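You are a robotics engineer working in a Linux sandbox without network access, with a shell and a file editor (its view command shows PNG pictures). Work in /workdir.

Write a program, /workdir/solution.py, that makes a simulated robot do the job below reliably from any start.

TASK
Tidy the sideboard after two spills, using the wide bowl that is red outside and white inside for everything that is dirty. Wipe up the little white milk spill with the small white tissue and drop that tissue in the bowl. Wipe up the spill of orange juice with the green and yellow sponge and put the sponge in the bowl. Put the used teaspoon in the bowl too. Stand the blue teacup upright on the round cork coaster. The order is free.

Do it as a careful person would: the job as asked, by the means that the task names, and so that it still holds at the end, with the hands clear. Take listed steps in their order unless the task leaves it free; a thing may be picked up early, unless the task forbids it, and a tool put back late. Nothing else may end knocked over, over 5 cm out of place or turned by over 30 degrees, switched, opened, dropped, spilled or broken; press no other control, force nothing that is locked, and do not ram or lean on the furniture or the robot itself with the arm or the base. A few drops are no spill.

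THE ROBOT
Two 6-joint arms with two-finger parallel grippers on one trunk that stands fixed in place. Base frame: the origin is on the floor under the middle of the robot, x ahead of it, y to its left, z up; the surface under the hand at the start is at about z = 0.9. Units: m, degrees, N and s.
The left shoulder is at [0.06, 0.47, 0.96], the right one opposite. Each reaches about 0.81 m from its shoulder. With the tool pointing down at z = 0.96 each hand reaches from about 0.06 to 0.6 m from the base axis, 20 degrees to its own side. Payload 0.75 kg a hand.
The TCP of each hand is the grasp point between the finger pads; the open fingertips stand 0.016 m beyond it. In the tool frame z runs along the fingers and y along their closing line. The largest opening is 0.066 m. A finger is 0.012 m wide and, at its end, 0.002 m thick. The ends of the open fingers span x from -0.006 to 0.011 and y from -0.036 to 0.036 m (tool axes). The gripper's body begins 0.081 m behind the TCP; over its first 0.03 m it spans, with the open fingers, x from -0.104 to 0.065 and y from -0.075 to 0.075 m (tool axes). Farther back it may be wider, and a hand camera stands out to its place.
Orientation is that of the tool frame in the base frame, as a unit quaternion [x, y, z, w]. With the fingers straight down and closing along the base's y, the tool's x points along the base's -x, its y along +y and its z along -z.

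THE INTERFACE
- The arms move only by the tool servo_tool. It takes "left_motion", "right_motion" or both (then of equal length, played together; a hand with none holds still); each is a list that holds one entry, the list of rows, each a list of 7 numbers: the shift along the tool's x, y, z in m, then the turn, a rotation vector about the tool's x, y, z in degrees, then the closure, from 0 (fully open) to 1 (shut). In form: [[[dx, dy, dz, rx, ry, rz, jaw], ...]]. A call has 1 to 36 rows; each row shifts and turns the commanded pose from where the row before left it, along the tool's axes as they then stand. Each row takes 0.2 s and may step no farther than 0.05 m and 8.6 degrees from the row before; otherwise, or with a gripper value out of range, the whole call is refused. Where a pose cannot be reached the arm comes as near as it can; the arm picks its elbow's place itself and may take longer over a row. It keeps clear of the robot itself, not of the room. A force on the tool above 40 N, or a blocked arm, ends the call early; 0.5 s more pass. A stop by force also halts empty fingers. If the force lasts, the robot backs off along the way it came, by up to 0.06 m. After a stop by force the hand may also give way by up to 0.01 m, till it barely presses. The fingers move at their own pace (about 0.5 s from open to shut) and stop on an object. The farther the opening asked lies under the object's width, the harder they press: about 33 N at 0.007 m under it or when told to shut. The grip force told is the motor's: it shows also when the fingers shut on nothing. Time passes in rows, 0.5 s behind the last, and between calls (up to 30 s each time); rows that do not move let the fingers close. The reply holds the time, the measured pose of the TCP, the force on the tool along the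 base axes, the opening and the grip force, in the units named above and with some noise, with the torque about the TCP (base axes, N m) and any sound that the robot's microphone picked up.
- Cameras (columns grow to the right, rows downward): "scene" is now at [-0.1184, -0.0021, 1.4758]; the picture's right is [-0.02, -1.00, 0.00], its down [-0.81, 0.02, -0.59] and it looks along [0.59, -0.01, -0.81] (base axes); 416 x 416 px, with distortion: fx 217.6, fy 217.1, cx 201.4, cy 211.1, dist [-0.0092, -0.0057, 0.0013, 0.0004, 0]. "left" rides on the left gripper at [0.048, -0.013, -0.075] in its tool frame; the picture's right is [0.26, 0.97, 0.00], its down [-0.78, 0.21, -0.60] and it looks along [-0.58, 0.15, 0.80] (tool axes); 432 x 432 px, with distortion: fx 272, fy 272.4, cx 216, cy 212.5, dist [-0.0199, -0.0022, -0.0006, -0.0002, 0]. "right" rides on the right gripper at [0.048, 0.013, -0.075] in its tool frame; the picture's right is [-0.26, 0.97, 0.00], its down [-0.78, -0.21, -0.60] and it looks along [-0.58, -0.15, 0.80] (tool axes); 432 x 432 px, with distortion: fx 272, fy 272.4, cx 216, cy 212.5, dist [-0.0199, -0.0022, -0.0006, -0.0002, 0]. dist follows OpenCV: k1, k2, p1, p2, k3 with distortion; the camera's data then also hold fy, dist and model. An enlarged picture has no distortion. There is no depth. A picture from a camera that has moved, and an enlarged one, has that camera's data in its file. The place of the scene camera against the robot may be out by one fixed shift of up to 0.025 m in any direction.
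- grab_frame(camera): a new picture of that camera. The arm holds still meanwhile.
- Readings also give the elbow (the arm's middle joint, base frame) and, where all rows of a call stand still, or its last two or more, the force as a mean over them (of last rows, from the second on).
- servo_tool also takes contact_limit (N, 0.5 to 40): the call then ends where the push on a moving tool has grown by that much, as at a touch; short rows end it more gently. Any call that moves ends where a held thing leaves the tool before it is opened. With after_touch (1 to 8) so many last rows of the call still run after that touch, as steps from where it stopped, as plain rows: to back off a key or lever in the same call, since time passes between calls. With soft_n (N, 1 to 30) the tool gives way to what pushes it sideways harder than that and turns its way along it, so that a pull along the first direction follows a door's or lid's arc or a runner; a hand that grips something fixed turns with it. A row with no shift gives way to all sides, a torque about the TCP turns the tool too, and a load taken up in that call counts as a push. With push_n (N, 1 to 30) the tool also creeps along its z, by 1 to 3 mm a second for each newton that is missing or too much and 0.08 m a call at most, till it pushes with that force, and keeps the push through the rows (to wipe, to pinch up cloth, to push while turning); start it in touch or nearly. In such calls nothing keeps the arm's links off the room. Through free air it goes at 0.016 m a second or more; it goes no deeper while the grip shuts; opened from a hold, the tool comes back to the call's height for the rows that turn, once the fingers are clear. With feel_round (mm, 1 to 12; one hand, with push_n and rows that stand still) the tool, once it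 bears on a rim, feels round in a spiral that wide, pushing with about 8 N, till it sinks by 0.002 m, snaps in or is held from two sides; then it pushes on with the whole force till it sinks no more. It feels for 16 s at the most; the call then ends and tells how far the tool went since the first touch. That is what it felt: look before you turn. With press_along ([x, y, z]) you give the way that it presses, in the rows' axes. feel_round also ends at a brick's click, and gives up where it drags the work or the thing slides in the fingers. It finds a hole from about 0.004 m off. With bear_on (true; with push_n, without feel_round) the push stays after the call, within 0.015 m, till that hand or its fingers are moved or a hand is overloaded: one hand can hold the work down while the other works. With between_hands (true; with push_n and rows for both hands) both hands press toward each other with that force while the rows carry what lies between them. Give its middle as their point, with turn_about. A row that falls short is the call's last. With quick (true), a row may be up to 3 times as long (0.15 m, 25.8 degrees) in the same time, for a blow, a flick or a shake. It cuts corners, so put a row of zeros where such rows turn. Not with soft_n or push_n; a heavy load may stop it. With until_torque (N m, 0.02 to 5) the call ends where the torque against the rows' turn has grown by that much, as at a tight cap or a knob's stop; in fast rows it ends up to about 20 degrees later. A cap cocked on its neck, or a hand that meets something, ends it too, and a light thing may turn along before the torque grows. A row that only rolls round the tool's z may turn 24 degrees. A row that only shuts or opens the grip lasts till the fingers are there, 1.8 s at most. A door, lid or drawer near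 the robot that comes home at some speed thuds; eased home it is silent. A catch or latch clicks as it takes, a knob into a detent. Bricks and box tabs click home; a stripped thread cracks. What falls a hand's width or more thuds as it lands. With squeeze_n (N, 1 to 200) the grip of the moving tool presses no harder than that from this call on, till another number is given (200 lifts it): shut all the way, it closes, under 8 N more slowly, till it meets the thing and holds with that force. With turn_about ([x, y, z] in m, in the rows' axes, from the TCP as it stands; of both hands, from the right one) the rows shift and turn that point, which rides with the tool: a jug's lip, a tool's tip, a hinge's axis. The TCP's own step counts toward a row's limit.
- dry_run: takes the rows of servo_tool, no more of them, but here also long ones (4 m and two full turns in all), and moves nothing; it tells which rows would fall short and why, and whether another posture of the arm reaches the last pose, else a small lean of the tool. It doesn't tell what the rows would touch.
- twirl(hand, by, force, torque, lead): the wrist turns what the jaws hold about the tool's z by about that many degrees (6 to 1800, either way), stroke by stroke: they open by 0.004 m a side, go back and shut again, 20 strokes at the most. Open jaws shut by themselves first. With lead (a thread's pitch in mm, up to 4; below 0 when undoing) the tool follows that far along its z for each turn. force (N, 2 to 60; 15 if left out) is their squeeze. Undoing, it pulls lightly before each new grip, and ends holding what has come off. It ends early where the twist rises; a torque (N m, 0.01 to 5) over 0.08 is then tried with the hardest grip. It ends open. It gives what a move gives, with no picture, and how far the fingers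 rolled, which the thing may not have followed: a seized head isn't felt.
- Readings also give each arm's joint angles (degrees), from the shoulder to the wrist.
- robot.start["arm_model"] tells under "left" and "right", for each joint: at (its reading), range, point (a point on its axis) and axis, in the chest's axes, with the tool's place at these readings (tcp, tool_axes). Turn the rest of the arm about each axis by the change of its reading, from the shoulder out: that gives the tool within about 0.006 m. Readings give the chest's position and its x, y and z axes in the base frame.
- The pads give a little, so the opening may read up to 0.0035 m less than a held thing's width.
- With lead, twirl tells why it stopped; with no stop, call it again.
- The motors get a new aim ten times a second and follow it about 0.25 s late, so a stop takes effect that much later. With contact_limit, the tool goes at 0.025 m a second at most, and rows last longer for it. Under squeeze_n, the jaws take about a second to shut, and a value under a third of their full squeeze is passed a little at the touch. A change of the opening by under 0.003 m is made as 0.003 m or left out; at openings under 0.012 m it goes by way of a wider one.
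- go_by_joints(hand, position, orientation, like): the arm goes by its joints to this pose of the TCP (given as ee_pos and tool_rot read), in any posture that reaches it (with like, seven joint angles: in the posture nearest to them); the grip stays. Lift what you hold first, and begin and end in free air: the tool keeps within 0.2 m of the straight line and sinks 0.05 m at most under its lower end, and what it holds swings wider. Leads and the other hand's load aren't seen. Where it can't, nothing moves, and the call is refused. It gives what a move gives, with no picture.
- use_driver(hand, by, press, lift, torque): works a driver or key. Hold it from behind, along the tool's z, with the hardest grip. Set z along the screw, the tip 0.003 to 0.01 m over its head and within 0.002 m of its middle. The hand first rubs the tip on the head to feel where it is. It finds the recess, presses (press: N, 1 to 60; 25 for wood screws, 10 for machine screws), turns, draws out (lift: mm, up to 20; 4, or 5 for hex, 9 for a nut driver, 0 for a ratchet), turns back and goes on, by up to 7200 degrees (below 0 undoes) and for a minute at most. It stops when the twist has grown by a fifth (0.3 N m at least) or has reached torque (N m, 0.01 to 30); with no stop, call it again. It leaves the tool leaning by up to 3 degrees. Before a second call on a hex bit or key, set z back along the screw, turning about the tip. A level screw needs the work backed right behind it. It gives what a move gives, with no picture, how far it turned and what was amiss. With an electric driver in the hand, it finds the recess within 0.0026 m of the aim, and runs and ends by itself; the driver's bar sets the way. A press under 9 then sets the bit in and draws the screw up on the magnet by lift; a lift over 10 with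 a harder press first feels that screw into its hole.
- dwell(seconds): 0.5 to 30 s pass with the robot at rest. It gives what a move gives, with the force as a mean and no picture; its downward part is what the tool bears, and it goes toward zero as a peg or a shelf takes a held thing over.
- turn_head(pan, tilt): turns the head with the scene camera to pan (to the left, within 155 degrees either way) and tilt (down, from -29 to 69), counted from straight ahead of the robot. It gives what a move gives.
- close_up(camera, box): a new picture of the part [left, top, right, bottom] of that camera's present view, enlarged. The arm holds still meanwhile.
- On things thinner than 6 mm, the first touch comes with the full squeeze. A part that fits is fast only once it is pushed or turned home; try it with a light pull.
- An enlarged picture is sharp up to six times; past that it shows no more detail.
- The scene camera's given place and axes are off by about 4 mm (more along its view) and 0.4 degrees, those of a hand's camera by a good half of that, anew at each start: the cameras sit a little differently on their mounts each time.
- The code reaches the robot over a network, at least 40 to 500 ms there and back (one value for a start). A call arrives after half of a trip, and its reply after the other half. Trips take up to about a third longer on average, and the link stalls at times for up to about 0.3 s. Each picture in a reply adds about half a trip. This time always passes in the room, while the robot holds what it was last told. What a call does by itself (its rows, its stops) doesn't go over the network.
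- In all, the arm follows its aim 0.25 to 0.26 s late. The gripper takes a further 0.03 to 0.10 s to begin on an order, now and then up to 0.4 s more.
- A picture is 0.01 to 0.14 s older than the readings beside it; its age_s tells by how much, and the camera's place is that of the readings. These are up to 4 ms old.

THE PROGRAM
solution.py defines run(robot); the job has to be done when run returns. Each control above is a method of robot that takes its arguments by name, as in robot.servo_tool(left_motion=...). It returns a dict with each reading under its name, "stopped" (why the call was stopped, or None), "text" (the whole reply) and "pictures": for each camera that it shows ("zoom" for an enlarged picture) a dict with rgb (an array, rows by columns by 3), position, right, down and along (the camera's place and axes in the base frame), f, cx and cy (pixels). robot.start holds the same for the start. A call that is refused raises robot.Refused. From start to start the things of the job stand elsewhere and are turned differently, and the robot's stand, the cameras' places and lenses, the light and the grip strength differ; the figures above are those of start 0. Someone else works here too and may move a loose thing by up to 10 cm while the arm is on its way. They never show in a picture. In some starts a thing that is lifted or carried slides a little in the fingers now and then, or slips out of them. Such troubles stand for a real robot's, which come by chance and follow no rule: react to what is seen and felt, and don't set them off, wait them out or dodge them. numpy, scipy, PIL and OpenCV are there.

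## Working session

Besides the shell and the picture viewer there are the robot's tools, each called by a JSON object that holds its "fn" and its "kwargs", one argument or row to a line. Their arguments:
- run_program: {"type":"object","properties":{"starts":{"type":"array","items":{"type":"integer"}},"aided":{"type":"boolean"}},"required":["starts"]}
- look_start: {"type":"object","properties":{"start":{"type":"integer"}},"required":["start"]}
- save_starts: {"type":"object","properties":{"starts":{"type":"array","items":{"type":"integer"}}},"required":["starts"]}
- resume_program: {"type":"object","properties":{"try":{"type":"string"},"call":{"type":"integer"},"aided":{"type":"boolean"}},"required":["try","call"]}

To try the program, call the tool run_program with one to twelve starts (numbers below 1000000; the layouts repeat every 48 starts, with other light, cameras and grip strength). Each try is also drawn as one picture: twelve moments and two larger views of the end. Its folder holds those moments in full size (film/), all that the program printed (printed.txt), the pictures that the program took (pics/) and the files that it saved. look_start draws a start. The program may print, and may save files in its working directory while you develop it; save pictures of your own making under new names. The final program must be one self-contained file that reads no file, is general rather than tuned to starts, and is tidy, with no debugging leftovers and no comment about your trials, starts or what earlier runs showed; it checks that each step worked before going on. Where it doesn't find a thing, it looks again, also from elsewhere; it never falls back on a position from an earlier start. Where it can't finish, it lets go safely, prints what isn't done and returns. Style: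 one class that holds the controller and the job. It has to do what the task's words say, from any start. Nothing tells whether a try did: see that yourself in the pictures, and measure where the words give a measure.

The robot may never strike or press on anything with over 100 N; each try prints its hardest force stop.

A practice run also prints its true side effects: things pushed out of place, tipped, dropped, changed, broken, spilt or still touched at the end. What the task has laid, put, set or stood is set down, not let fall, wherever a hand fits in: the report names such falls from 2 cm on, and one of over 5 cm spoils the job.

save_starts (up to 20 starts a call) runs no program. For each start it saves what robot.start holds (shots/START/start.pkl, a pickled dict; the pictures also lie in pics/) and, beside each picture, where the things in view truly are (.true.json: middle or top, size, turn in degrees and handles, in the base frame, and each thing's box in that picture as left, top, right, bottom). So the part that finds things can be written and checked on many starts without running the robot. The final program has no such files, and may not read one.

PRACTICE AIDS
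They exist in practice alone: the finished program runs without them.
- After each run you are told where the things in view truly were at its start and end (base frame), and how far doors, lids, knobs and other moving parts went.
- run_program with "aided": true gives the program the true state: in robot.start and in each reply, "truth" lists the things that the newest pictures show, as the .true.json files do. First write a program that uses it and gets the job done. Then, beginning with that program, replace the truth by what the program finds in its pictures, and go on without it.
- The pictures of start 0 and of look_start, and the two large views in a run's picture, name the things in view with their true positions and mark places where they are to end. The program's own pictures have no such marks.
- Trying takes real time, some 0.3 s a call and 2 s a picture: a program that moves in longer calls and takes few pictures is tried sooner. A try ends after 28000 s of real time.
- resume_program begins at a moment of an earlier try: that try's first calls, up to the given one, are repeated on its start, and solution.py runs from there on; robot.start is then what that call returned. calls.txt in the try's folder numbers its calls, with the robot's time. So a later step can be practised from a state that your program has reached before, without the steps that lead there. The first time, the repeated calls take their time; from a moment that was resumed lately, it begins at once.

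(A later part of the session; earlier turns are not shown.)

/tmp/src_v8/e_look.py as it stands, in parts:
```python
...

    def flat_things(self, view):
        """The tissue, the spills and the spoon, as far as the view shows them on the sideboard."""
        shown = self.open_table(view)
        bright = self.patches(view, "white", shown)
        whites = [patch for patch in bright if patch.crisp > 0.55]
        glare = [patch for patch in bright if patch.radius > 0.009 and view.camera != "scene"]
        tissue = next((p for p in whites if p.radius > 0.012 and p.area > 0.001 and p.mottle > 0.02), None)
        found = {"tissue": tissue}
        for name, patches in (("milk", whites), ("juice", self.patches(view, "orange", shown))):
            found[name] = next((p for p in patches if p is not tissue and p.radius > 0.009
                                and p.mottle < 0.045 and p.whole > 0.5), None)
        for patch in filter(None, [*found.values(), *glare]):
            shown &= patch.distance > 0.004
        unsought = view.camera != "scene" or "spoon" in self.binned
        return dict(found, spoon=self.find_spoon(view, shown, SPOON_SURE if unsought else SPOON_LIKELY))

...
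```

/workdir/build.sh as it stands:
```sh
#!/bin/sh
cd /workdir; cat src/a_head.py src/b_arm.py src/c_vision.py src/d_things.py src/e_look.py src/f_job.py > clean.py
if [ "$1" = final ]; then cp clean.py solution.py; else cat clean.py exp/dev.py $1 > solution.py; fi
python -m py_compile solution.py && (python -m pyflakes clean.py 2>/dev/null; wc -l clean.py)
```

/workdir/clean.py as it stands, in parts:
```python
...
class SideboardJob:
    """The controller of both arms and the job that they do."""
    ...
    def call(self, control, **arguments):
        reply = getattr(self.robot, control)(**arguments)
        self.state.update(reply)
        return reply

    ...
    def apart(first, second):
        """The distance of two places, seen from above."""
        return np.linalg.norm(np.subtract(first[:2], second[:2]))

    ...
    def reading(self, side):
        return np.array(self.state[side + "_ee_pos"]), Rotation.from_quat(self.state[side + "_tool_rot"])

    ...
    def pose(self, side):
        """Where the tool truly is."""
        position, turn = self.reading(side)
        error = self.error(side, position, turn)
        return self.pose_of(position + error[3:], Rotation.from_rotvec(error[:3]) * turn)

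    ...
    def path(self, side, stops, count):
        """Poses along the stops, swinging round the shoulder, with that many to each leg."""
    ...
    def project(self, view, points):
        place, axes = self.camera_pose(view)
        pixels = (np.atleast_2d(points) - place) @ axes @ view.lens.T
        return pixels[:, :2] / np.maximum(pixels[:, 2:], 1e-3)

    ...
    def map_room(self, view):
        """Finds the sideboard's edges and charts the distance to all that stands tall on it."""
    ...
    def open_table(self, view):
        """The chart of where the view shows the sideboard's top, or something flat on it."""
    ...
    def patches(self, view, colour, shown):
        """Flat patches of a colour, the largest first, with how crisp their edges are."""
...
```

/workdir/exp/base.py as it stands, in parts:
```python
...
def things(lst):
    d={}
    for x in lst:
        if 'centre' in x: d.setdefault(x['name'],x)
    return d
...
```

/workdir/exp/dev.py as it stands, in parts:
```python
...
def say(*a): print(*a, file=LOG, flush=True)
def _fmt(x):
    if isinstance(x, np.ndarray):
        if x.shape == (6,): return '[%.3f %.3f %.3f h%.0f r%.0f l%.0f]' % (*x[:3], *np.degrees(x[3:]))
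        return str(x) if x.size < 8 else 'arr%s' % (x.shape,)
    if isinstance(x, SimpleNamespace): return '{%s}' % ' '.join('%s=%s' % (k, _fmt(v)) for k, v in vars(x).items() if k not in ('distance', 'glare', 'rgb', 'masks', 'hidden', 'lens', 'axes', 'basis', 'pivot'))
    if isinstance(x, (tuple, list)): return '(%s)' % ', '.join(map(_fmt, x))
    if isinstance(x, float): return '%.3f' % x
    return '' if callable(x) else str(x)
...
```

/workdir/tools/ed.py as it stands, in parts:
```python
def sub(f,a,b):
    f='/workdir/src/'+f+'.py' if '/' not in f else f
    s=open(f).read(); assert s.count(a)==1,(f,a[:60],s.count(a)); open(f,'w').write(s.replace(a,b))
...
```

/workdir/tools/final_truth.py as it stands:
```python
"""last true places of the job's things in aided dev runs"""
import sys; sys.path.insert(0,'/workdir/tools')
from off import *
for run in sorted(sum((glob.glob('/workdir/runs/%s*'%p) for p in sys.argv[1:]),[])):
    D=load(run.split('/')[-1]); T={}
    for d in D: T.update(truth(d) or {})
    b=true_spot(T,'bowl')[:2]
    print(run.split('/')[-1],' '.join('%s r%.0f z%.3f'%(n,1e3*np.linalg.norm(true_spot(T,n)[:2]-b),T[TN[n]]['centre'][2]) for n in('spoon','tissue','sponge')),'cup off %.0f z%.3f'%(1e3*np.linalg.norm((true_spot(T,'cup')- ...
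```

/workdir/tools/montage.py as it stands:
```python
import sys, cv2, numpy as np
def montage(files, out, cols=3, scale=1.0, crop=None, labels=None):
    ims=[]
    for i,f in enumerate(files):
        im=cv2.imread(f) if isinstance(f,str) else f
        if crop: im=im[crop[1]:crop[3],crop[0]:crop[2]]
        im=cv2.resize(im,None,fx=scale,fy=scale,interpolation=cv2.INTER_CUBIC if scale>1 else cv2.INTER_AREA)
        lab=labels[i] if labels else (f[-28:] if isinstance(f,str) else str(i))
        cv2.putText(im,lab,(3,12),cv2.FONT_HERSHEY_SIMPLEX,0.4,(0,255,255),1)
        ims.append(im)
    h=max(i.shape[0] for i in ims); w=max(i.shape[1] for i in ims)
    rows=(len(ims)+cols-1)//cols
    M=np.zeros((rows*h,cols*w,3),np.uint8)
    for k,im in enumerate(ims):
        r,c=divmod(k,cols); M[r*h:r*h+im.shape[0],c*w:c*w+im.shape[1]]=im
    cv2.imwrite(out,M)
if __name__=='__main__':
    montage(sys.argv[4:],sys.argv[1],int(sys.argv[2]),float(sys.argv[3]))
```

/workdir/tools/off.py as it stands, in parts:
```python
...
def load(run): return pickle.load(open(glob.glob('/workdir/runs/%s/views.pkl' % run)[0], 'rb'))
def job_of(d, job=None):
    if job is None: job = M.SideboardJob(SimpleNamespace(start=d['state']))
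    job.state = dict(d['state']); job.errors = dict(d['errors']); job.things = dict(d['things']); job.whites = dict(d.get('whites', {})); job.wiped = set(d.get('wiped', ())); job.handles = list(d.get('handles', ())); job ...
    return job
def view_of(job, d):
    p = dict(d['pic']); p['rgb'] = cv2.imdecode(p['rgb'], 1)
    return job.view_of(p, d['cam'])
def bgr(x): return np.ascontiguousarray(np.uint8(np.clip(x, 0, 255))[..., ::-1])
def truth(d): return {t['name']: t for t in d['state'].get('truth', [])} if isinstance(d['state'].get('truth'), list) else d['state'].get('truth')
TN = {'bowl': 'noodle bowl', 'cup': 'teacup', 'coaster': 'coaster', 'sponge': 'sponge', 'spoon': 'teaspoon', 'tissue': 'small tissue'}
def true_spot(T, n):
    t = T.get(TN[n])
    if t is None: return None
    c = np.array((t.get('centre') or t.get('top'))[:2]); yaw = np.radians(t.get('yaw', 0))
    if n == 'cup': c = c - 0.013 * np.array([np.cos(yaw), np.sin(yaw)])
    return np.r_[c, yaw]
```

View /tmp/ends.png

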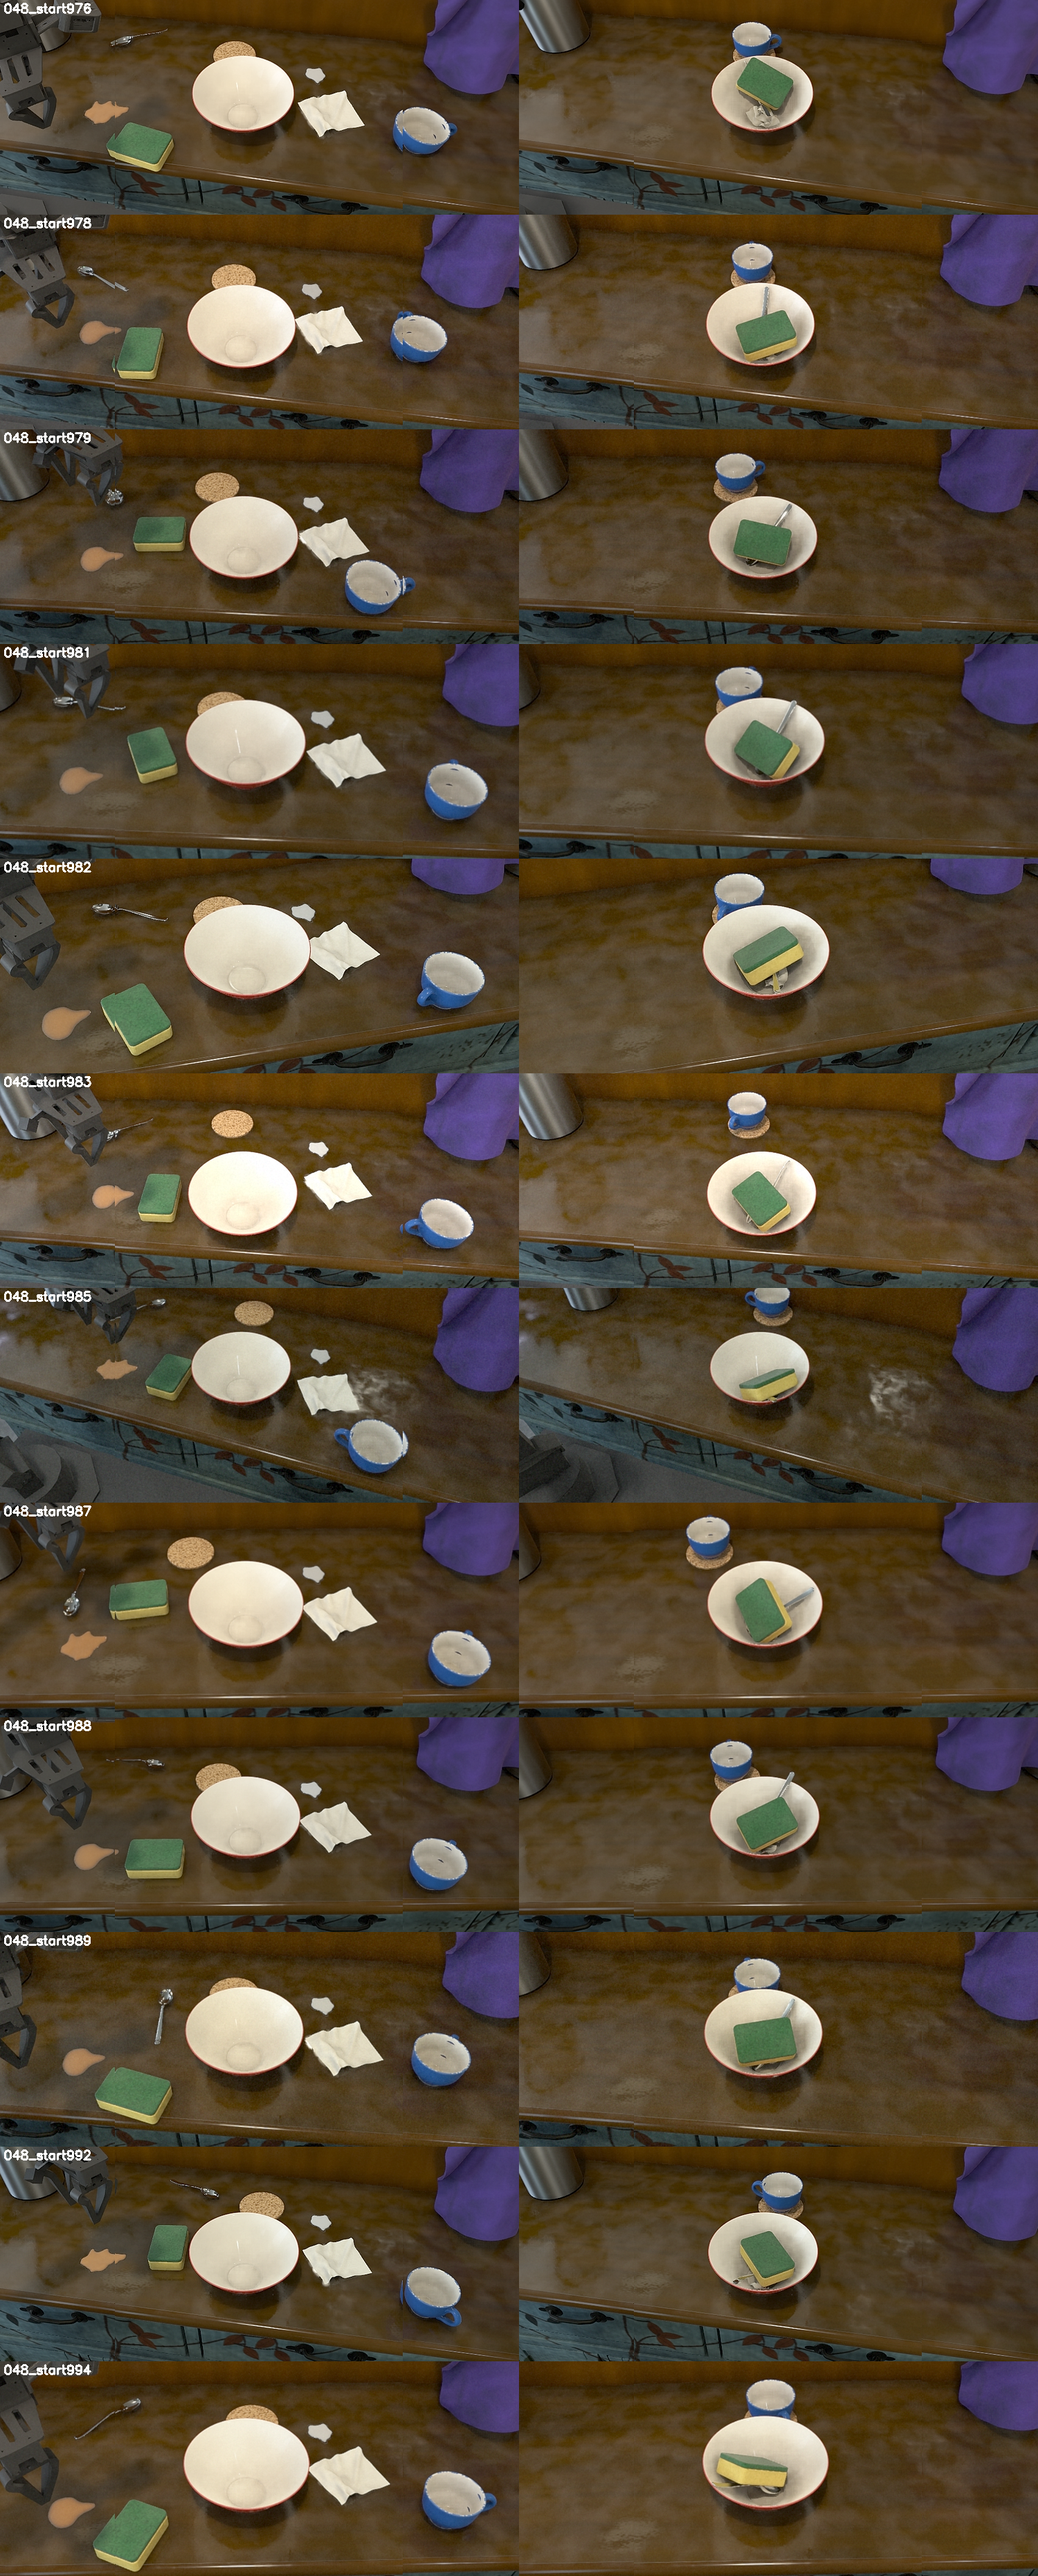

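```bash
cd /workdir && grep -E 'reach_for (cup|spoon)|take .* (cup|spoon)|descend .* 0\.95[06] h|touch left' runs/048_start983/log.txt | cut -c1-215; grep -A1 -E 'rest|travel .*1\.160' runs/048_start983/log.txt | grep survey | tail -5 | cut -c1-150;  python - <<'EOF'
import sys; sys.path.insert(0,'/workdir/tools')
from off import *
for r,n,N in (('983','cup',999),('983','spoon',125),('989','spoon',125)):
    D=load('048_start'+r); last=None
    for d in D:
        T=truth(d)
        if TN[n] in T and d['n']<N:
            s=true_spot(T,n)
            if last is None or np.abs(s-last).max()>.004: print(r,n,d['n'],s[:2],np.degrees(s[2]).round(), T[TN[n]]['centre'][2], d['things'].get(n))
            last=s
EOF
grep -E 'reach_for spoon|take .* spoon|touch left|!!' runs/048_start989/log.txt | head -6 | cut -c1-200
```

```text
  86.6 #76 reach_for spoon  -> {side=left end=-1 opening=0.042 pose=[0.556 0.332 0.918 h312 r6 l0] costs=(1.395, 2.771)} cpu3.9
  95.4 #86 touch left [0.556 0.332 0.918 h312 r6 l0] ->  @[0.554 0.333 0.919 h-48 r6 l-1] g0.0419 F[-20.   6.  -2.] level 0.0016
 127.5 #106 reach_for spoon  -> {side=left end=-1 opening=0.042 pose=[0.503 0.334 0.917 h318 r0 l-10] costs=(0.122, 1.610)} cpu4.7
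 135.4 #115 touch left [0.503 0.334 0.917 h318 r0 l-10] ->  @[0.502 0.335 0.918 h-42 r0 l-10] g0.0419 F[-10.   3.  -0.] level 0.0017
 140.2 #118 take left spoon 200 ((0.448, 0.383, 0.908, 0.014), (0.470, 0.363, 0.908, 0.014), (0.515, 0.323, 0.908, 0.014), (0.537, 0.303, 0.908, 0.014)) ->  @[0.499 0.336 0.953 h-42 r-1 l-13] g0.0056 F[ 1. -1. -9.]
 286.2 #229 touch left [0.293 0.242 0.916 h317 r0 l0] ->  @[0.290 0.244 0.917 h-43 r-0 l-1] g0.0587 F[-9.  6. -3.] level -0.0013
 386.3 #301 reach_for cup  -> {side=right grip=(right, 1, 0.000) opening=0.040 pose=[0.321 -0.323 0.950 h40 r8 l0] relay=[ 0.314 -0.12   0.9  ] costs=(0.128, 0.149, 7.607, 6.988, 22)} cpu6.9
 391.9 #307 descend right [0.321 -0.323 0.950 h40 r8 l0] ->  @[0.321 -0.322 0.949 h40 r8 l0] g0.0396 F[ 2. -2.  6.]
 397.4 #310 take right cup 25 arr(2, 4) ->  @[0.317 -0.322 0.990 h40 r9 l-2] g0.0036 F[  1.   1. -10.]
 411.6 #324 descend right [0.344 -0.146 0.950 h50 r8 l0] ->  @[0.345 -0.146 0.946 h50 r8 l-0] g0.0036 F[-8. -8. -2.]
 435.3 #339 reach_for cup  -> {side=left grip=(left, 1, 0.873) opening=0.040 pose=[0.285 -0.150 0.950 h310 r8 l50] relay=None costs=(12.891, 10.828)}
 441.7 #346 descend left [0.285 -0.150 0.950 h310 r8 l50] ->  @[0.285 -0.149 0.950 h-50 r8 l50] g0.0396 F[-3. 14.  4.]
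 447.2 #349 take left cup 25 arr(2, 4) ->  @[0.285 -0.149 0.975 h-51 r10 l47] g0.0033 F[ -0.   1. -10.]
 460.8 #363 descend left [0.566 0.066 0.956 h330 r8 l50] ->  @[0.565 0.065 0.956 h-31 r9 l50] g0.0033 F[-3.  4. -0.]
 485.7 #378 reach_for cup  -> {side=left grip=(left, 1, 0.698) opening=0.040 pose=[0.568 0.068 0.956 h300 r8 l40] relay=None costs=(10.540, 7.136)}
 491.5 #384 descend left [0.568 0.068 0.956 h300 r8 l40] ->  @[0.567 0.067 0.955 h-60 r8 l40] g0.0399 F[-5.  2.  3.]
 497.5 #387 take left cup 25 arr(2, 4) ->  @[0.552 0.078 0.986 h-60 r6 l37] g0.0033 F[ 14. -10.  -3.]
 505.0 #397 descend left [0.558 0.070 0.956 h320 r8 l40] ->  @[0.555 0.070 0.976 h-40 r8 l40] g0.0033 F[-17.  13.  -5.]
 529.9 #412 reach_for cup  -> {side=left grip=(left, 1, 0.698) opening=0.040 pose=[0.560 0.060 0.956 h310 r8 l40] relay=None costs=(8.869, 7.013)}
 535.5 #418 descend left [0.560 0.060 0.956 h310 r8 l40] ->  @[0.560 0.058 0.956 h-50 r8 l40] g0.0399 F[ 2. -2.  6.]
 540.9 #421 take left cup 25 arr(2, 4) ->  @[0.548 0.071 0.985 h-51 r7 l37] g0.0056 F[ 21. -16.  -1.]
 550.5 #435 descend left [0.557 0.074 0.956 h320 r8 l40] ->  @[0.556 0.075 0.954 h-40 r8 l39] g0.0056 F[-12.   9.  -2.]
 369.9 #292 survey  -> bowl[0.316 0.052] coaster[0.586 0.101] cup[ 0.295 -0.291] sponge[0.342 0.06  0.672] H[101.] 
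 421.0 #330 survey  -> bowl[0.315 0.051] coaster[0.586 0.101] cup[ 0.313 -0.123] sponge[0.341 0.059 0.67 ] H[115.] 
 470.9 #369 survey  -> bowl[0.315 0.051] coaster[0.584 0.101] cup[0.603 0.088] sponge[0.342 0.059 0.677] H[117.] 
 515.7 #403 survey  -> bowl[0.315 0.051] coaster[0.583 0.105] cup[0.59  0.086] sponge[0.341 0.059 0.668] H[131.] 
 561.5 #441 survey  -> bowl[0.315 0.051] coaster[0.582 0.106] cup[0.58  0.109] sponge[0.342 0.06  0.669] H[  8. 188.] 
983 cup 5 [ 0.294 -0.293] 98.0 0.931 None
983 cup 314 [ 0.312 -0.128] 111.0 0.97 None
983 cup 330 [ 0.313 -0.124] 111.0 0.931 [ 0.314 -0.12   0.   ]
983 cup 353 [0.589 0.098] 119.0 0.969 None
983 cup 369 [0.604 0.089] 119.0 0.937 [0.586 0.101 0.   ]
983 cup 391 [0.589 0.1  ] 134.0 0.949 None
983 cup 403 [0.592 0.086] 136.0 0.937 [0.583 0.101 0.   ]
983 cup 425 [0.58  0.111] 153.0 0.974 None
983 spoon 5 [0.544 0.346] 137.0 0.907 None
983 spoon 76 [0.484 0.349] 136.0 0.907 [0.548 0.342 2.304]
983 spoon 122 [0.326 0.057] 147.0 1.062 None
989 spoon 5 [0.46  0.205] 4.0 0.907 None
989 spoon 96 [0.447 0.204] 1.0 0.907 None
989 spoon 123 [0.381 0.045] 151.0 1.064 None
 102.1 #77 reach_for spoon  -> {side=left end=-1 opening=0.042 pose=[0.440 0.200 0.916 h182 r0 l0] costs=(0.000, 2.771)} cpu4.5
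 111.6 #86 touch left [0.440 0.200 0.916 h182 r0 l0] ->  @[0.439 0.200 0.917 h-178 r-0 l0] g0.0420 F[-4.  2.  0.] level 0.0024
 117.4 #89 !! lift: RuntimeError('the spoon slipped out of the hand')
 154.7 #106 reach_for spoon  -> {side=left end=-1 opening=0.042 pose=[0.430 0.202 0.916 h178 r0 l0] costs=(0.284, 2.771)} cpu5.0
 163.9 #115 touch left [0.430 0.202 0.916 h178 r0 l0] ->  @[0.428 0.203 0.917 h178 r-0 l0] g0.0420 F[-7.  4. -3.] level 0.0018
 168.8 #118 take left spoon 200 ((0.500, 0.201, 0.908, 0.014), (0.470, 0.202, 0.908, 0.014), (0.410, 0.204, 0.908, 0.014), (0.380, 0.205, 0.908, 0.014)) ->  @[0.423 0.207 0.958 h178 r-2 l3] g0.0055 F[
```

```bash
cd /workdir && cat > exp/inject.py <<'EOF'

# dev only: lose each of these once, half-way along a carry over the open top, to exercise the recovery
LOSE = {'tissue': 2, 'sponge': 1, 'spoon': 1}
_sweep = SideboardJob.sweep
def _s(self, side, poses, pace):
    load = self.load[side]
    if load and pace == 0.025 and load.name in LOSE:
        LOSE[load.name] -= 1
        if LOSE[load.name] == 0:
            poses = np.array(poses); k = len(poses) // 2
            while k > 3 and self.apart(poses[k], self.things['bowl']) < 0.17: k -= 1
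            _sweep(self, side, poses[:k], pace)
            say('   INJECT', load.name, _fmt(self.pose(side)))
            self.jaw[side] = 1.0
            self.call('servo_tool', **{side + '_motion': [[[0] * 6 + [j] for j in (0, 0, 0, 0, 0, 0)]]})
            self.call('servo_tool', **{side + '_motion': [[[0, 0, -0.01, 0, 0, 0, 0]] * 3 + [[0] * 6 + [1]] * 5]})
            self.command[side] = self.reading(side)
            poses = poses[k:]
    return _sweep(self, side, poses, pace)
SideboardJob.sweep = _s
EOF
./build.sh exp/inject.py
```

```text
1549 clean.py
```

{"fn": "run_program", "kwargs": {
  "starts": [961,964,977,984],
  "aided": true
}}

```text
start 961: the program ran to its end; ended at 1008 s after 599 calls; force stops 0; side effects: none; picture: runs/049_start961/film.png
truly, at the start (base frame, m): small tissue middle [0.459, -0.083, 0.905], its own corners [[0.398, -0.063, 0.9], [0.44, -0.151, 0.9], [0.525, -0.113, 0.906], [0.479, -0.017, 0.9]], 92% lying open; noodle bowl middle [0.42, 0.09, 0.942], turned -90.0 degrees; teaspoon middle [0.573, 0.368, 0.907], turned -53.0 degrees; sponge middle [0.349, 0.259, 0.916]; teacup middle [0.399, -0.237, 0.931], turned -31.0 degrees; coaster top [0.661, 0.221, 0.906], turned -70.0 degrees; purple towel middle [0.628, -0.568, 1.111], its own corners [[0.639, -0.306, 0.903], [0.53, -0.881, 0.906], [0.739, -0.922, 1.101], [0.751, -0.26, 1.101]], 24% lying open; spare vacuum jug middle [0.645, -0.405, 1.067], turned 107.0 degrees; spare vacuum jug middle [0.645, -0.58, 1.067], turned 107.0 degrees; spare vacuum jug middle [0.644, -0.755, 1.055], turned 107.0 degrees
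truly, at the end (base frame, m): small tissue middle [0.537, -0.124, 0.905], its own corners [[0.523, -0.112, 0.907], [0.534, -0.145, 0.9], [0.56, -0.149, 0.907], [0.547, -0.105, 0.908]], 20% lying open; noodle bowl middle [0.42, 0.09, 0.942], turned -90.0 degrees; teaspoon middle [0.398, 0.108, 0.949], turned -21.0 degrees; sponge middle [0.398, 0.082, 0.968]; teacup middle [0.663, 0.23, 0.937], turned 61.0 degrees; water jug lid middle [0.602, 0.62, 1.226], turned to -0.0 degrees (shut 0.0, open 80.0); water jug middle [0.582, 0.624, 1.058], turned -11.0 degrees
truly, parts that move: water jug lid turns from 0 (shut) to 80 (open) degrees: -0 at the start, -0 to -0 on the way, -0 at the end; jug end drawer slides from 0 (shut) to 268 (open) mm: 0 at the start, 0 to 0 on the way, 0 at the end; centre drawer slides from 0 (shut) to 268 (open) mm: 0 at the start, 0 to 0 on the way, 0 at the end; towel end drawer slides from 0 (shut) to 268 (open) mm: 0 at the start, 0 to 0 on the way, 0 at the end
Not done: the milk is not wiped up.
Not done: the tissue is not in its place, as the tissue was not found.

start 964: the program ran to its end; ended at 768 s after 494 calls; force stops 0; side effects: none; picture: runs/049_start964/film.png
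truly, at the start (base frame, m): small tissue middle [0.409, -0.083, 0.905], its own corners [[0.348, -0.063, 0.9], [0.39, -0.151, 0.9], [0.475, -0.113, 0.906], [0.429, -0.017, 0.9]], 92% lying open; noodle bowl middle [0.414, 0.12, 0.942], turned 179.0 degrees; teaspoon middle [0.506, 0.408, 0.907], turned 180.0 degrees; sponge middle [0.288, 0.275, 0.916]; teacup middle [0.355, -0.223, 0.931], turned 48.0 degrees; coaster top [0.602, 0.206, 0.906], turned -72.0 degrees; purple towel middle [0.578, -0.568, 1.111], its own corners [[0.589, -0.306, 0.903], [0.48, -0.881, 0.906], [0.689, -0.922, 1.101], [0.701, -0.26, 1.101]], 24% lying open; spare vacuum jug middle [0.595, -0.405, 1.067], turned 107.0 degrees; spare vacuum jug middle [0.595, -0.58, 1.067], turned 107.0 degrees; spare vacuum jug middle [0.594, -0.755, 1.055], turned 107.0 degrees; coaster middle [0.602, 0.206, 0.903], turned -72.0 degrees
truly, at the end (base frame, m): noodle bowl middle [0.414, 0.12, 0.942], turned 179.0 degrees; teaspoon middle [0.386, 0.09, 0.971], turned 19.0 degrees; sponge middle [0.412, 0.126, 0.948]; teacup middle [0.596, 0.222, 0.937], turned 78.0 degrees; water jug lid middle [0.552, 0.62, 1.226], turned to -0.0 degrees (shut 0.0, open 80.0); water jug middle [0.532, 0.624, 1.058], turned -11.0 degrees; purple towel middle [0.578, -0.568, 1.111], its own corners [[0.589, -0.306, 0.903], [0.48, -0.881, 0.906], [0.689, -0.922, 1.101], [0.701, -0.26, 1.101]], 24% lying open
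truly, parts that move: water jug lid turns from 0 (shut) to 80 (open) degrees: -0 at the start, -0 to -0 on the way, -0 at the end; jug end drawer slides from 0 (shut) to 268 (open) mm: 0 at the start, 0 to 0 on the way, 0 at the end; centre drawer slides from 0 (shut) to 268 (open) mm: 0 at the start, 0 to 0 on the way, 0 at the end; towel end drawer slides from 0 (shut) to 268 (open) mm: 0 at the start, 0 to 0 on the way, 0 at the end

start 977: the program ran to its end; ended at 677 s after 507 calls; force stops 0; side effects: none; picture: runs/049_start977/film.png
truly, at the start (base frame, m): small tissue middle [0.409, -0.033, 0.905], its own corners [[0.348, -0.013, 0.9], [0.39, -0.101, 0.9], [0.475, -0.063, 0.906], [0.429, 0.033, 0.9]], 92% lying open; noodle bowl middle [0.37, 0.14, 0.942], turned -90.0 degrees; teaspoon middle [0.526, 0.428, 0.907], turned 170.0 degrees; sponge middle [0.346, 0.291, 0.916]; teacup middle [0.383, -0.181, 0.931], turned -82.0 degrees; coaster top [0.558, 0.177, 0.906], turned 121.0 degrees; purple towel middle [0.578, -0.518, 1.111], its own corners [[0.589, -0.256, 0.903], [0.48, -0.831, 0.906], [0.689, -0.872, 1.101], [0.701, -0.21, 1.101]], 24% lying open; spare vacuum jug middle [0.595, -0.53, 1.067], turned 107.0 degrees; spare vacuum jug middle [0.595, -0.355, 1.067], turned 107.0 degrees; spare vacuum jug middle [0.594, -0.705, 1.055], turned 107.0 degrees; coaster middle [0.558, 0.177, 0.903], turned 121.0 degrees; towel end drawer middle [0.404, -0.58, 0.748], slid to 0.0 (shut 0.0, open 0.268)
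truly, at the end (base frame, m): small tissue middle [0.37, 0.12, 0.913], its own corners [[0.366, 0.128, 0.908], [0.378, 0.112, 0.913], [0.378, 0.111, 0.915], [0.373, 0.123, 0.908]], 12% lying open; noodle bowl middle [0.37, 0.14, 0.942], turned -90.0 degrees; teaspoon middle [0.398, 0.143, 0.947], turned 180.0 degrees; sponge middle [0.368, 0.132, 0.955]; teacup middle [0.548, 0.166, 0.937], turned -120.0 degrees; coaster top [0.558, 0.176, 0.906], turned 121.0 degrees; water jug lid middle [0.552, 0.67, 1.226], turned to -0.0 degrees (shut 0.0, open 80.0); water jug middle [0.532, 0.674, 1.058], turned -11.0 degrees; purple towel middle [0.578, -0.518, 1.111], its own corners [[0.589, -0.256, 0.903], [0.48, -0.831, 0.906], [0.689, -0.872, 1.101], [0.701, -0.21, 1.101]], 24% lying open
truly, parts that move: towel end drawer slides from 0 (shut) to 268 (open) mm: 0 at the start, 0 to 0 on the way, 0 at the end; water jug lid turns from 0 (shut) to 80 (open) degrees: -0 at the start, -0 to -0 on the way, -0 at the end; jug end drawer slides from 0 (shut) to 268 (open) mm: 0 at the start, 0 to 0 on the way, 0 at the end; centre drawer slides from 0 (shut) to 268 (open) mm: 0 at the start, 0 to 0 on the way, 0 at the end

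start 984: the program ran to its end; ended at 799 s after 486 calls; force stops 0; side effects: none; picture: runs/049_start984/film.png
truly, at the start (base frame, m): small tissue middle [0.409, -0.083, 0.905], its own corners [[0.348, -0.063, 0.9], [0.39, -0.151, 0.9], [0.475, -0.113, 0.906], [0.429, -0.017, 0.9]], 92% lying open; noodle bowl middle [0.37, 0.09, 0.942], turned -90.0 degrees; teaspoon middle [0.472, 0.404, 0.907], turned 160.0 degrees; sponge middle [0.401, 0.254, 0.916]; teacup middle [0.287, -0.2, 0.931], turned 101.0 degrees; coaster top [0.561, 0.133, 0.906], turned -137.0 degrees; purple towel middle [0.578, -0.568, 1.111], its own corners [[0.589, -0.306, 0.903], [0.48, -0.881, 0.906], [0.689, -0.922, 1.101], [0.701, -0.26, 1.101]], 24% lying open; spare vacuum jug middle [0.595, -0.405, 1.067], turned 107.0 degrees; spare vacuum jug middle [0.595, -0.58, 1.067], turned 107.0 degrees; coaster middle [0.561, 0.133, 0.903], turned -137.0 degrees; spare vacuum jug middle [0.594, -0.755, 1.055], turned 107.0 degrees
truly, at the end (base frame, m): noodle bowl middle [0.37, 0.09, 0.942], turned -90.0 degrees; teaspoon middle [0.34, 0.109, 0.95], turned -4.0 degrees; sponge middle [0.367, 0.071, 0.953]; teacup middle [0.558, 0.148, 0.937], turned 102.0 degrees; water jug lid middle [0.552, 0.62, 1.226], turned to -0.0 degrees (shut 0.0, open 80.0); water jug middle [0.532, 0.624, 1.058], turned -11.0 degrees; purple towel middle [0.578, -0.568, 1.111], its own corners [[0.589, -0.306, 0.903], [0.48, -0.881, 0.906], [0.689, -0.922, 1.101], [0.701, -0.26, 1.101]], 24% lying open
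truly, parts that move: water jug lid turns from 0 (shut) to 80 (open) degrees: -0 at the start, -0 to -0 on the way, -0 at the end; jug end drawer slides from 0 (shut) to 268 (open) mm: 0 at the start, 0 to 0 on the way, 0 at the end; centre drawer slides from 0 (shut) to 268 (open) mm: 0 at the start, 0 to 0 on the way, 0 at the end
```

```bash
cd /workdir && python tools/final_truth.py 049; for d in runs/049*; do echo == $d; grep -E 'INJECT|!!|overview|take|residue' $d/log.txt | sed -E 's/\(\(.*\)\)//' | cut -c1-135 | awk '!s[substr($0,14)]++' | head -22; done; python - <<'EOF'
import sys; sys.path.insert(0,'/workdir/tools')
from off import *
import re
ims=[]
for r in ('961','964','977','984'):
    D=load('049_start'+r); L=open('runs/049_start%s/log.txt'%r).read().split('\n')
    k=[i for i,l in enumerate(L) if 'INJECT tissue' in l][0]; n=int(re.search(r'#(\d+)',[l for l in L[k:] if 'overview' in l][0]).group(1))
    d=[d for d in D if d['n']==n][0]; job=job_of(d); v=view_of(job,d); t=truth(d)['small tissue']['centre']; u=job.project(v,t)[0].astype(int)
    ims.append(cv2.resize(bgr(v.rgb[max(u[1]-75,0):u[1]+75,u[0]-75:u[0]+75]),(300,300))); print(r,n,t)
cv2.imwrite('/tmp/c.png',np.hstack(ims))
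EOF
```

```text
049_start961 spoon r28 z0.949 tissue r244 z0.905 sponge r23 z0.968 cup off 5 z0.937
049_start964 spoon r41 z0.971 tissue r28 z0.914 sponge r6 z0.948 cup off 9 z0.937
049_start977 spoon r28 z0.947 tissue r20 z0.913 sponge r8 z0.955 cup off 4 z0.937
049_start984 spoon r36 z0.950 tissue r27 z0.912 sponge r19 z0.953 cup off 4 z0.937
== runs/049_start961
  13.6 #14 overview  -> spoon[ 0.581  0.358 -0.838] tissue[ 0.472 -0.09 ] milk[ 0.579 -0.057]13 juice[0.396 0.366]24
  78.6 #67 overview  -> spoon[ 0.578  0.359 -0.873] tissue[ 0.469 -0.085] milk[ 0.573 -0.052]13 juice[0.398 0.369]23
 106.7 #87 take left spoon 200  ->  @[0.561 0.372 0.955 h-50 r-2 l28] g0.0051 F[-1. -1. -8.]
   INJECT spoon [0.487 0.293 1.085 h-62 r-4 l27]
 119.0 #91 !! travel: RuntimeError('the spoon slipped out of the hand')
 124.3 #95 overview  -> spoon[ 0.493  0.288 -1.536] tissue[ 0.47  -0.085] milk[ 0.575 -0.052]13 juice[0.4  0.37]23
 151.3 #109 overview  -> spoon[ 0.493  0.288 -1.536] tissue[ 0.471 -0.084] milk[ 0.575 -0.052]13 juice[0.4  0.37]23
 185.9 #133 take left spoon 200  ->  @[0.484 0.309 0.972 h-88 r-4 l29] g0.0017 F[-1. -2. -8.]
 216.2 #155 overview  -> tissue[ 0.47  -0.084] milk[ 0.575 -0.052]13 juice[0.4  0.37]23
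 247.4 #177 take right tissue 200  ->  @[0.466 -0.091 0.945 h44 r-0 l18] g0.0017 F[  1.   0. -10.]
   INJECT tissue [0.561 -0.135 0.984 h72 r-23 l32]
 285.9 #201 !! travel: RuntimeError('the tissue slipped out of the hand')
 295.8 #207 overview  ->  milk[ 0.575 -0.052]13 juice[0.4  0.37]23
 308.2 #213 !! reach_for: RuntimeError('the tissue is out of reach')
 377.8 #258 take left sponge 200  ->  @[0.369 0.271 0.972 h-119 r-2 l-0] g0.0092 F[  0.   1. -10.]
   INJECT sponge [0.373 0.290 0.983 h-116 r-2 l-1]
 388.7 #262 !! travel: RuntimeError('the sponge slipped out of the hand')
 440.6 #302 take left sponge 200  ->  @[0.327 0.265 0.978 h58 r1 l0] g0.0085 F[  0.   0. -10.]
 472.9 #325 residue juice -> []
 519.9 #357 overview  ->  milk[ 0.575 -0.052]13
 549.8 #377 take right cup 25 arr(2, 4) ->  @[0.370 -0.204 0.995 h39 r-9 l-3] g0.0024 F[  2.   0. -11.]
 604.7 #416 take left cup 25 arr(2, 4) ->  @[0.320 -0.088 0.979 h-80 r7 l36] g0.0051 F[  1.   0. -11.]
== runs/049_start964
  15.3 #14 overview  -> spoon[ 0.495  0.411 -3.142] tissue[ 0.405 -0.072] milk[ 0.509 -0.039]13 juice[0.332 0.378]23
  89.9 #67 overview  -> spoon[ 0.498  0.396 -3.142] tissue[ 0.405 -0.09 ] milk[ 0.51  -0.058]13 juice[0.335 0.364]24
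 122.2 #88 take left spoon 200  ->  @[0.512 0.396 0.954 h-1 r0 l-13] g0.0051 F[-0. -1. -9.]
   INJECT spoon [0.497 0.303 1.095 h-6 r-0 l18]
 133.1 #92 !! travel: RuntimeError('the spoon slipped out of the hand')
 138.8 #96 overview  -> tissue[ 0.405 -0.09 ] milk[ 0.51  -0.057]13 juice[0.335 0.364]24
 173.5 #118 take right tissue 200  ->  @[0.404 -0.093 0.951 h45 r-0 l3] g0.0016 F[-2. -2. -9.]
   INJECT tissue [0.509 -0.126 0.987 h41 r0 l30]
 215.5 #142 !! travel: RuntimeError('the tissue slipped out of the hand')
 225.4 #148 overview  -> tissue[ 0.542 -0.128] milk[ 0.51  -0.057]13 juice[0.335 0.364]24
 250.4 #162 overview  -> tissue[ 0.544 -0.128] milk[ 0.51  -0.057]13 juice[0.335 0.364]24
 287.1 #187 take right tissue 200  ->  @[0.531 -0.138 0.964 h30 r-0 l19] g0.0019 F[ 0. -0. -9.]
 328.9 #216 residue milk -> []
 372.1 #242 overview  ->  juice[0.335 0.364]24
 420.1 #272 take left sponge 200  ->  @[0.301 0.287 0.971 h-132 r-0 l1] g0.0080 F[ 1. -0. -8.]
   INJECT sponge [0.305 0.302 0.986 h-78 r1 l-5]
 432.0 #276 !! travel: RuntimeError('the sponge slipped out of the hand')
 489.3 #313 take left sponge 200  ->  @[0.285 0.246 0.975 h4 r1 l-2] g0.0093 F[ 1. -2. -9.]
 521.1 #335 residue juice -> []
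 561.3 #364 overview  ->  
 596.5 #383 take right cup 25 arr(2, 4) ->  @[0.361 -0.268 0.999 h40 r9 l-2] g0.0038 F[-1.  0. -9.]
 659.3 #424 take left cup 25 arr(2, 4) ->  @[0.254 -0.059 0.994 h-70 r8 l18] g0.0038 F[-2.  9. -9.]
== runs/049_start977
  13.0 #14 overview  -> spoon[0.508 0.425 3.002] tissue[ 0.396 -0.031] milk[0.5   0.002]13 juice[0.321 0.42 ]28
  73.7 #67 overview  -> spoon[0.514 0.43  3.002] tissue[ 0.403 -0.03 ] milk[0.507 0.004]13 juice[0.328 0.424]28
  99.2 #87 !! take: RuntimeError('the jaws have no firm hold of the spoon')
 107.4 #93 overview  -> spoon[0.52  0.516 3.072] tissue[ 0.403 -0.03 ] milk[0.507 0.004]13 juice[0.328 0.424]28
 138.1 #117 take left spoon 200  ->  @[0.529 0.509 0.951 h-5 r18 l-2] g0.0051 F[-1. -1. -9.]
   INJECT spoon [0.426 0.363 1.083 h-27 r17 l-4]
 149.9 #121 !! travel: RuntimeError('the spoon slipped out of the hand')
 156.8 #125 overview  -> spoon[0.425 0.364 2.653] tissue[ 0.403 -0.03 ] milk[0.507 0.004]13 juice[0.328 0.424]28
 185.5 #146 take left spoon 200  ->  @[0.436 0.358 0.963 h-27 r-1 l-24] g0.0057 F[-0. -0. -9.]
 212.1 #170 overview  -> tissue[ 0.402 -0.029] milk[0.507 0.004]13 juice[0.328 0.424]28
 243.1 #190 take right tissue 200  ->  @[0.403 -0.032 0.952 h45 r1 l10] g0.0019 F[-5. -6. -7.]
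   INJECT tissue [0.510 -0.067 0.983 h62 r-10 l33]
 281.9 #214 !! travel: RuntimeError('the tissue slipped out of the hand')
 291.6 #220 overview  -> tissue[ 0.537 -0.052] milk[0.507 0.004]13 juice[0.328 0.424]28
 346.9 #260 take right tissue 200  ->  @[0.522 -0.065 0.963 h45 r0 l25] g0.0022 F[ 1. -1. -8.]
 383.4 #289 residue milk -> []
 418.9 #314 overview  ->  juice[0.328 0.424]28
 458.1 #344 take left sponge 200  ->  @[0.347 0.306 0.969 h-130 r-1 l1] g0.0073 F[  1.  -0. -10.]
   INJECT sponge [0.334 0.339 0.981 h-126 r0 l-0]
 469.3 #348 !! travel: RuntimeError('the sponge slipped out of the hand')
 514.6 #384 take left sponge 200  ->  @[0.276 0.302 0.976 h-17 r1 l-2] g0.0085 F[  1.  -1. -11.]
 542.7 #405 residue juice -> []
== runs/049_start984
  15.5 #14 overview  -> spoon[0.456 0.389 2.758] tissue[ 0.401 -0.087] milk[ 0.504 -0.054]13 juice[0.325 0.36 ]25
  93.1 #67 overview  -> spoon[0.477 0.404 2.758] tissue[ 0.415 -0.08 ] milk[ 0.52  -0.047]14 juice[0.343 0.375]25
 124.9 #86 take left spoon 200  ->  @[0.492 0.396 0.956 h-22 r-0 l-23] g0.0060 F[-3.  0. -9.]
   INJECT spoon [0.459 0.291 1.094 h-150 r-1 l1]
 139.0 #90 !! travel: RuntimeError('the spoon slipped out of the hand')
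 150.0 #95 overview  -> tissue[ 0.415 -0.08 ] milk[ 0.52  -0.047]14 juice[0.343 0.375]25
 187.2 #116 take right tissue 200  ->  @[0.411 -0.086 0.947 h45 r-0 l7] g0.0018 F[-1. -0. -9.]
   INJECT tissue [0.521 -0.119 0.945 h73 r-16 l25]
 229.1 #140 !! travel: RuntimeError('the tissue slipped out of the hand')
 240.8 #146 overview  -> tissue[ 0.545 -0.111] milk[ 0.52  -0.047]14 juice[0.343 0.375]25
 279.6 #172 take right tissue 200  ->  @[0.528 -0.124 0.965 h30 r-1 l19] g0.0018 F[ -1.  -1. -10.]
 322.6 #201 residue milk -> []
 364.8 #226 overview  ->  juice[0.343 0.375]26
 414.5 #256 take left sponge 200  ->  @[0.423 0.257 0.964 h-158 r-1 l1] g0.0086 F[-1.  1. -9.]
   INJECT sponge [0.322 0.322 0.974 h-93 r-1 l-0]
 429.3 #260 !! travel: RuntimeError('the sponge slipped out of the hand')
 437.9 #266 overview  -> spoon[0.456 0.309 0.035] juice[0.343 0.375]26
 487.1 #297 take left sponge 200  ->  @[0.297 0.272 0.976 h2 r1 l-1] g0.0086 F[-0.  1. -9.]
 524.0 #319 residue juice -> []
 582.0 #351 overview  -> spoon[0.45  0.309 0.035] 
 619.3 #371 take right cup 25 arr(2, 4) ->  @[0.319 -0.236 0.999 h50 r9 l-3] g0.0023 F[  0.   0. -11.]
 678.8 #410 take left cup 25 arr(2, 4) ->  @[0.273 -0.092 0.983 h-80 r7 l27] g0.0055 F[ -2.   7. -10.]
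961 207 [0.537, -0.124, 0.905]
964 148 [0.527, -0.131, 0.905]
977 220 [0.533, -0.073, 0.905]
984 146 [0.534, -0.121, 0.906]
```

View /tmp/c.png

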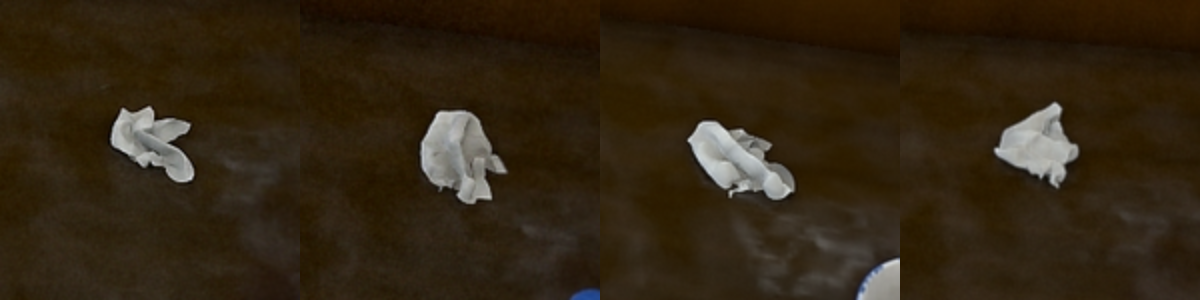

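```bash
cd /workdir && cat > /tmp/t.py <<'EOF'
import sys; sys.path.insert(0,'/workdir/tools')
from off import *
import re
for r in ('961','964','977','984'):
    D=load('049_start'+r); L=open('runs/049_start%s/log.txt'%r).read().split('\n')
    k=[i for i,l in enumerate(L) if 'INJECT tissue' in l][0]; n=int(re.search(r'#(\d+)',[l for l in L[k:] if 'overview' in l][0]).group(1))
    w=[d for d in D if d['cam']=='scene' and 'dist' in d['pic']][-1]
    job=job_of(w); job.errors=[d for d in D if d['n']==n][0]['errors']; job.map_room(view_of(job,w))
    for d in [d for d in D if d['n']==n or (r=='961' and n<d['n']<n+10 and d['cam']!='scene')]:
        job=job_of(d,job); v=view_of(job,d); sh=job.open_table(v)
        for col in ('white','pale'):
            print(r,d['n'],d['cam'],col,[(p.middle,'r%.3f a%.4f c%.2f m%.3f'%(p.radius,p.area,p.crisp,p.mottle)) for p in job.patches(v,col,sh)][:4])
EOF
python /tmp/t.py | sed 's/array//g' | cut -c1-260; sed -n '/#207 overview/,/#213/p' runs/049_start961/log.txt | cut -c1-150
```

```text
961 207 scene white [(([ 0.558, -0.121]), 'r0.010 a0.0018 c0.81 m0.111')]
961 207 scene pale [(([ 0.559, -0.118]), 'r0.016 a0.0022 c0.82 m0.150')]
961 210 left white []
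961 210 left pale []
961 213 left white [(([0.564, 0.201]), 'r0.016 a0.0012 c0.58 m0.086')]
961 213 left pale [(([0.563, 0.201]), 'r0.018 a0.0016 c0.64 m0.179')]
964 148 scene white [(([ 0.542, -0.128]), 'r0.013 a0.0015 c0.73 m0.095'), (([ 0.501, -0.146]), 'r0.009 a0.0004 c0.76 m0.094'), (([ 0.547, -0.148]), 'r0.007 a0.0003 c0.16 m0.043')]
964 148 scene pale [(([ 0.534, -0.135]), 'r0.023 a0.0032 c0.83 m0.146')]
977 220 scene white [(([ 0.537, -0.052]), 'r0.016 a0.0022 c0.80 m0.097')]
977 220 scene pale [(([ 0.531, -0.061]), 'r0.023 a0.0028 c0.82 m0.153')]
984 146 scene white [(([ 0.545, -0.111]), 'r0.025 a0.0027 c0.83 m0.065')]
984 146 scene pale [(([ 0.545, -0.111]), 'r0.026 a0.0030 c0.84 m0.074')]
 295.8 #207 overview  ->  milk[ 0.575 -0.052]13 juice[0.4  0.37]23
 303.5 #208 travel left [0.440 0.137 1.068 h-41 r0 l27] ->  @[0.434 0.137 1.078 h-41 r1 l28] g0.0660 F[-12.  11.  -8.]
 307.1 #211 travel left [0.439 0.244 1.099 h-31 r0 l18] ->  @[0.439 0.239 1.099 h-31 r1 l19] g0.0660 F[ 14. -10.   6.]
 308.2 #213 !! reach_for: RuntimeError('the tissue is out of reach')
```

```bash
cd /workdir && python - <<'EOF'
import sys; sys.path.insert(0,'tools')
from ed import *
sub('e_look' if 'def flat_things' in open('src/e_look.py').read() else 'd_things',
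'''        tissue = next((p for p in whites if p.radius > 0.012 and p.area > 0.001 and p.mottle > 0.02), None)
''','''        crumpled = [p for p in self.patches(view, "pale", shown) if p.crisp > 0.7] if "tissue" in self.handled else []
        tissue = next((p for p in whites + crumpled if p.radius > 0.012 and p.area > 0.001 and p.mottle > 0.02), None)
''')
EOF
./build.sh; cat > /tmp/t.py <<'EOF'
import sys; sys.path.insert(0,'/workdir/tools')
from off import *
import re
tot=0
for run in sorted(sum((glob.glob('runs/%s*'%p) for p in sys.argv[1:]),[])):
    D=load(run.split('/')[-1]); ns={int(re.search(r'#(\d+)',l).group(1)) for l in open(run+'/log.txt') if ' overview ' in l}
    w=[d for d in D if d['cam']=='scene' and 'dist' in d['pic']][-1]
    job=job_of(w); job.errors=D[-1]['errors']; job.map_room(view_of(job,w)); out=[]
    for d in [d for d in D if d['n'] in ns and d['cam']=='scene' and 'tissue' in d['binned']]:
        job=job_of(d,job); v=view_of(job,d); tot+=1
        out+=[(d['n'],p.middle,'r%.3f a%.4f c%.2f m%.3f'%(p.radius,p.area,p.crisp,p.mottle)) for p in job.patches(v,'pale',job.open_table(v)) if p.area>6e-4 and p.crisp>.5]
    if out: print(run,out[:3],flush=True)
print(tot,'overviews')
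EOF
(python /tmp/t.py 046 047 > /tmp/a0 & python /tmp/t.py 048 037 >/tmp/a1; wait); cat /tmp/a0 /tmp/a1 | sed 's/array//g' | cut -c1-250
```

```text
1550 clean.py
runs/046_start90 [(295, ([ 0.428, -0.357]), 'r0.038 a0.0064 c0.79 m0.088')]
93 overviews
runs/037_start79 [(298, ([ 0.401, -0.18 ]), 'r0.029 a0.0052 c0.78 m0.091')]
runs/048_start985 [(277, ([0.331, 0.009]), 'r0.040 a0.0067 c0.76 m0.051')]
88 overviews
```

```bash
cd /workdir && for x in "046_start90 295" "037_start79 298" "048_start985 277"; do set -- $x; grep -E "#$2 (survey|overview)" runs/$1/log.txt | cut -c1-170; done; python - <<'EOF'
import sys; sys.path.insert(0,'/workdir/tools')
from off import *
for r,n in (("046_start90",295),("037_start79",298),("048_start985",277)):
    d=[d for d in load(r) if d['n']==n][0]; print(true_spot(truth(d),'cup'),d['things'].get('cup'))
EOF
```

```text
 372.2 #295 survey  -> bowl[ 0.366 -0.018] coaster[0.567 0.04 ] cup[ 0.364 -0.322] sponge[ 0.392 -0.011  2.535] H[173.] 
 372.2 #295 overview  ->  
 379.5 #298 survey  -> bowl[0.371 0.191] coaster[0.606 0.243] cup[ 0.337 -0.147] H[-174.] 
 379.5 #298 overview  ->  
 351.8 #277 survey  -> bowl[0.358 0.19 ] coaster[0.617 0.24 ] cup[0.282 0.01 ] H[84.] 
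 351.8 #277 overview  ->  
[ 0.372 -0.316  3.072] [ 0.286 -0.333  3.472]
[ 0.336 -0.149 -2.985] [ 0.289 -0.108 -0.096]
[0.283 0.006 1.361] [ 0.28  -0.075 -4.181]
```

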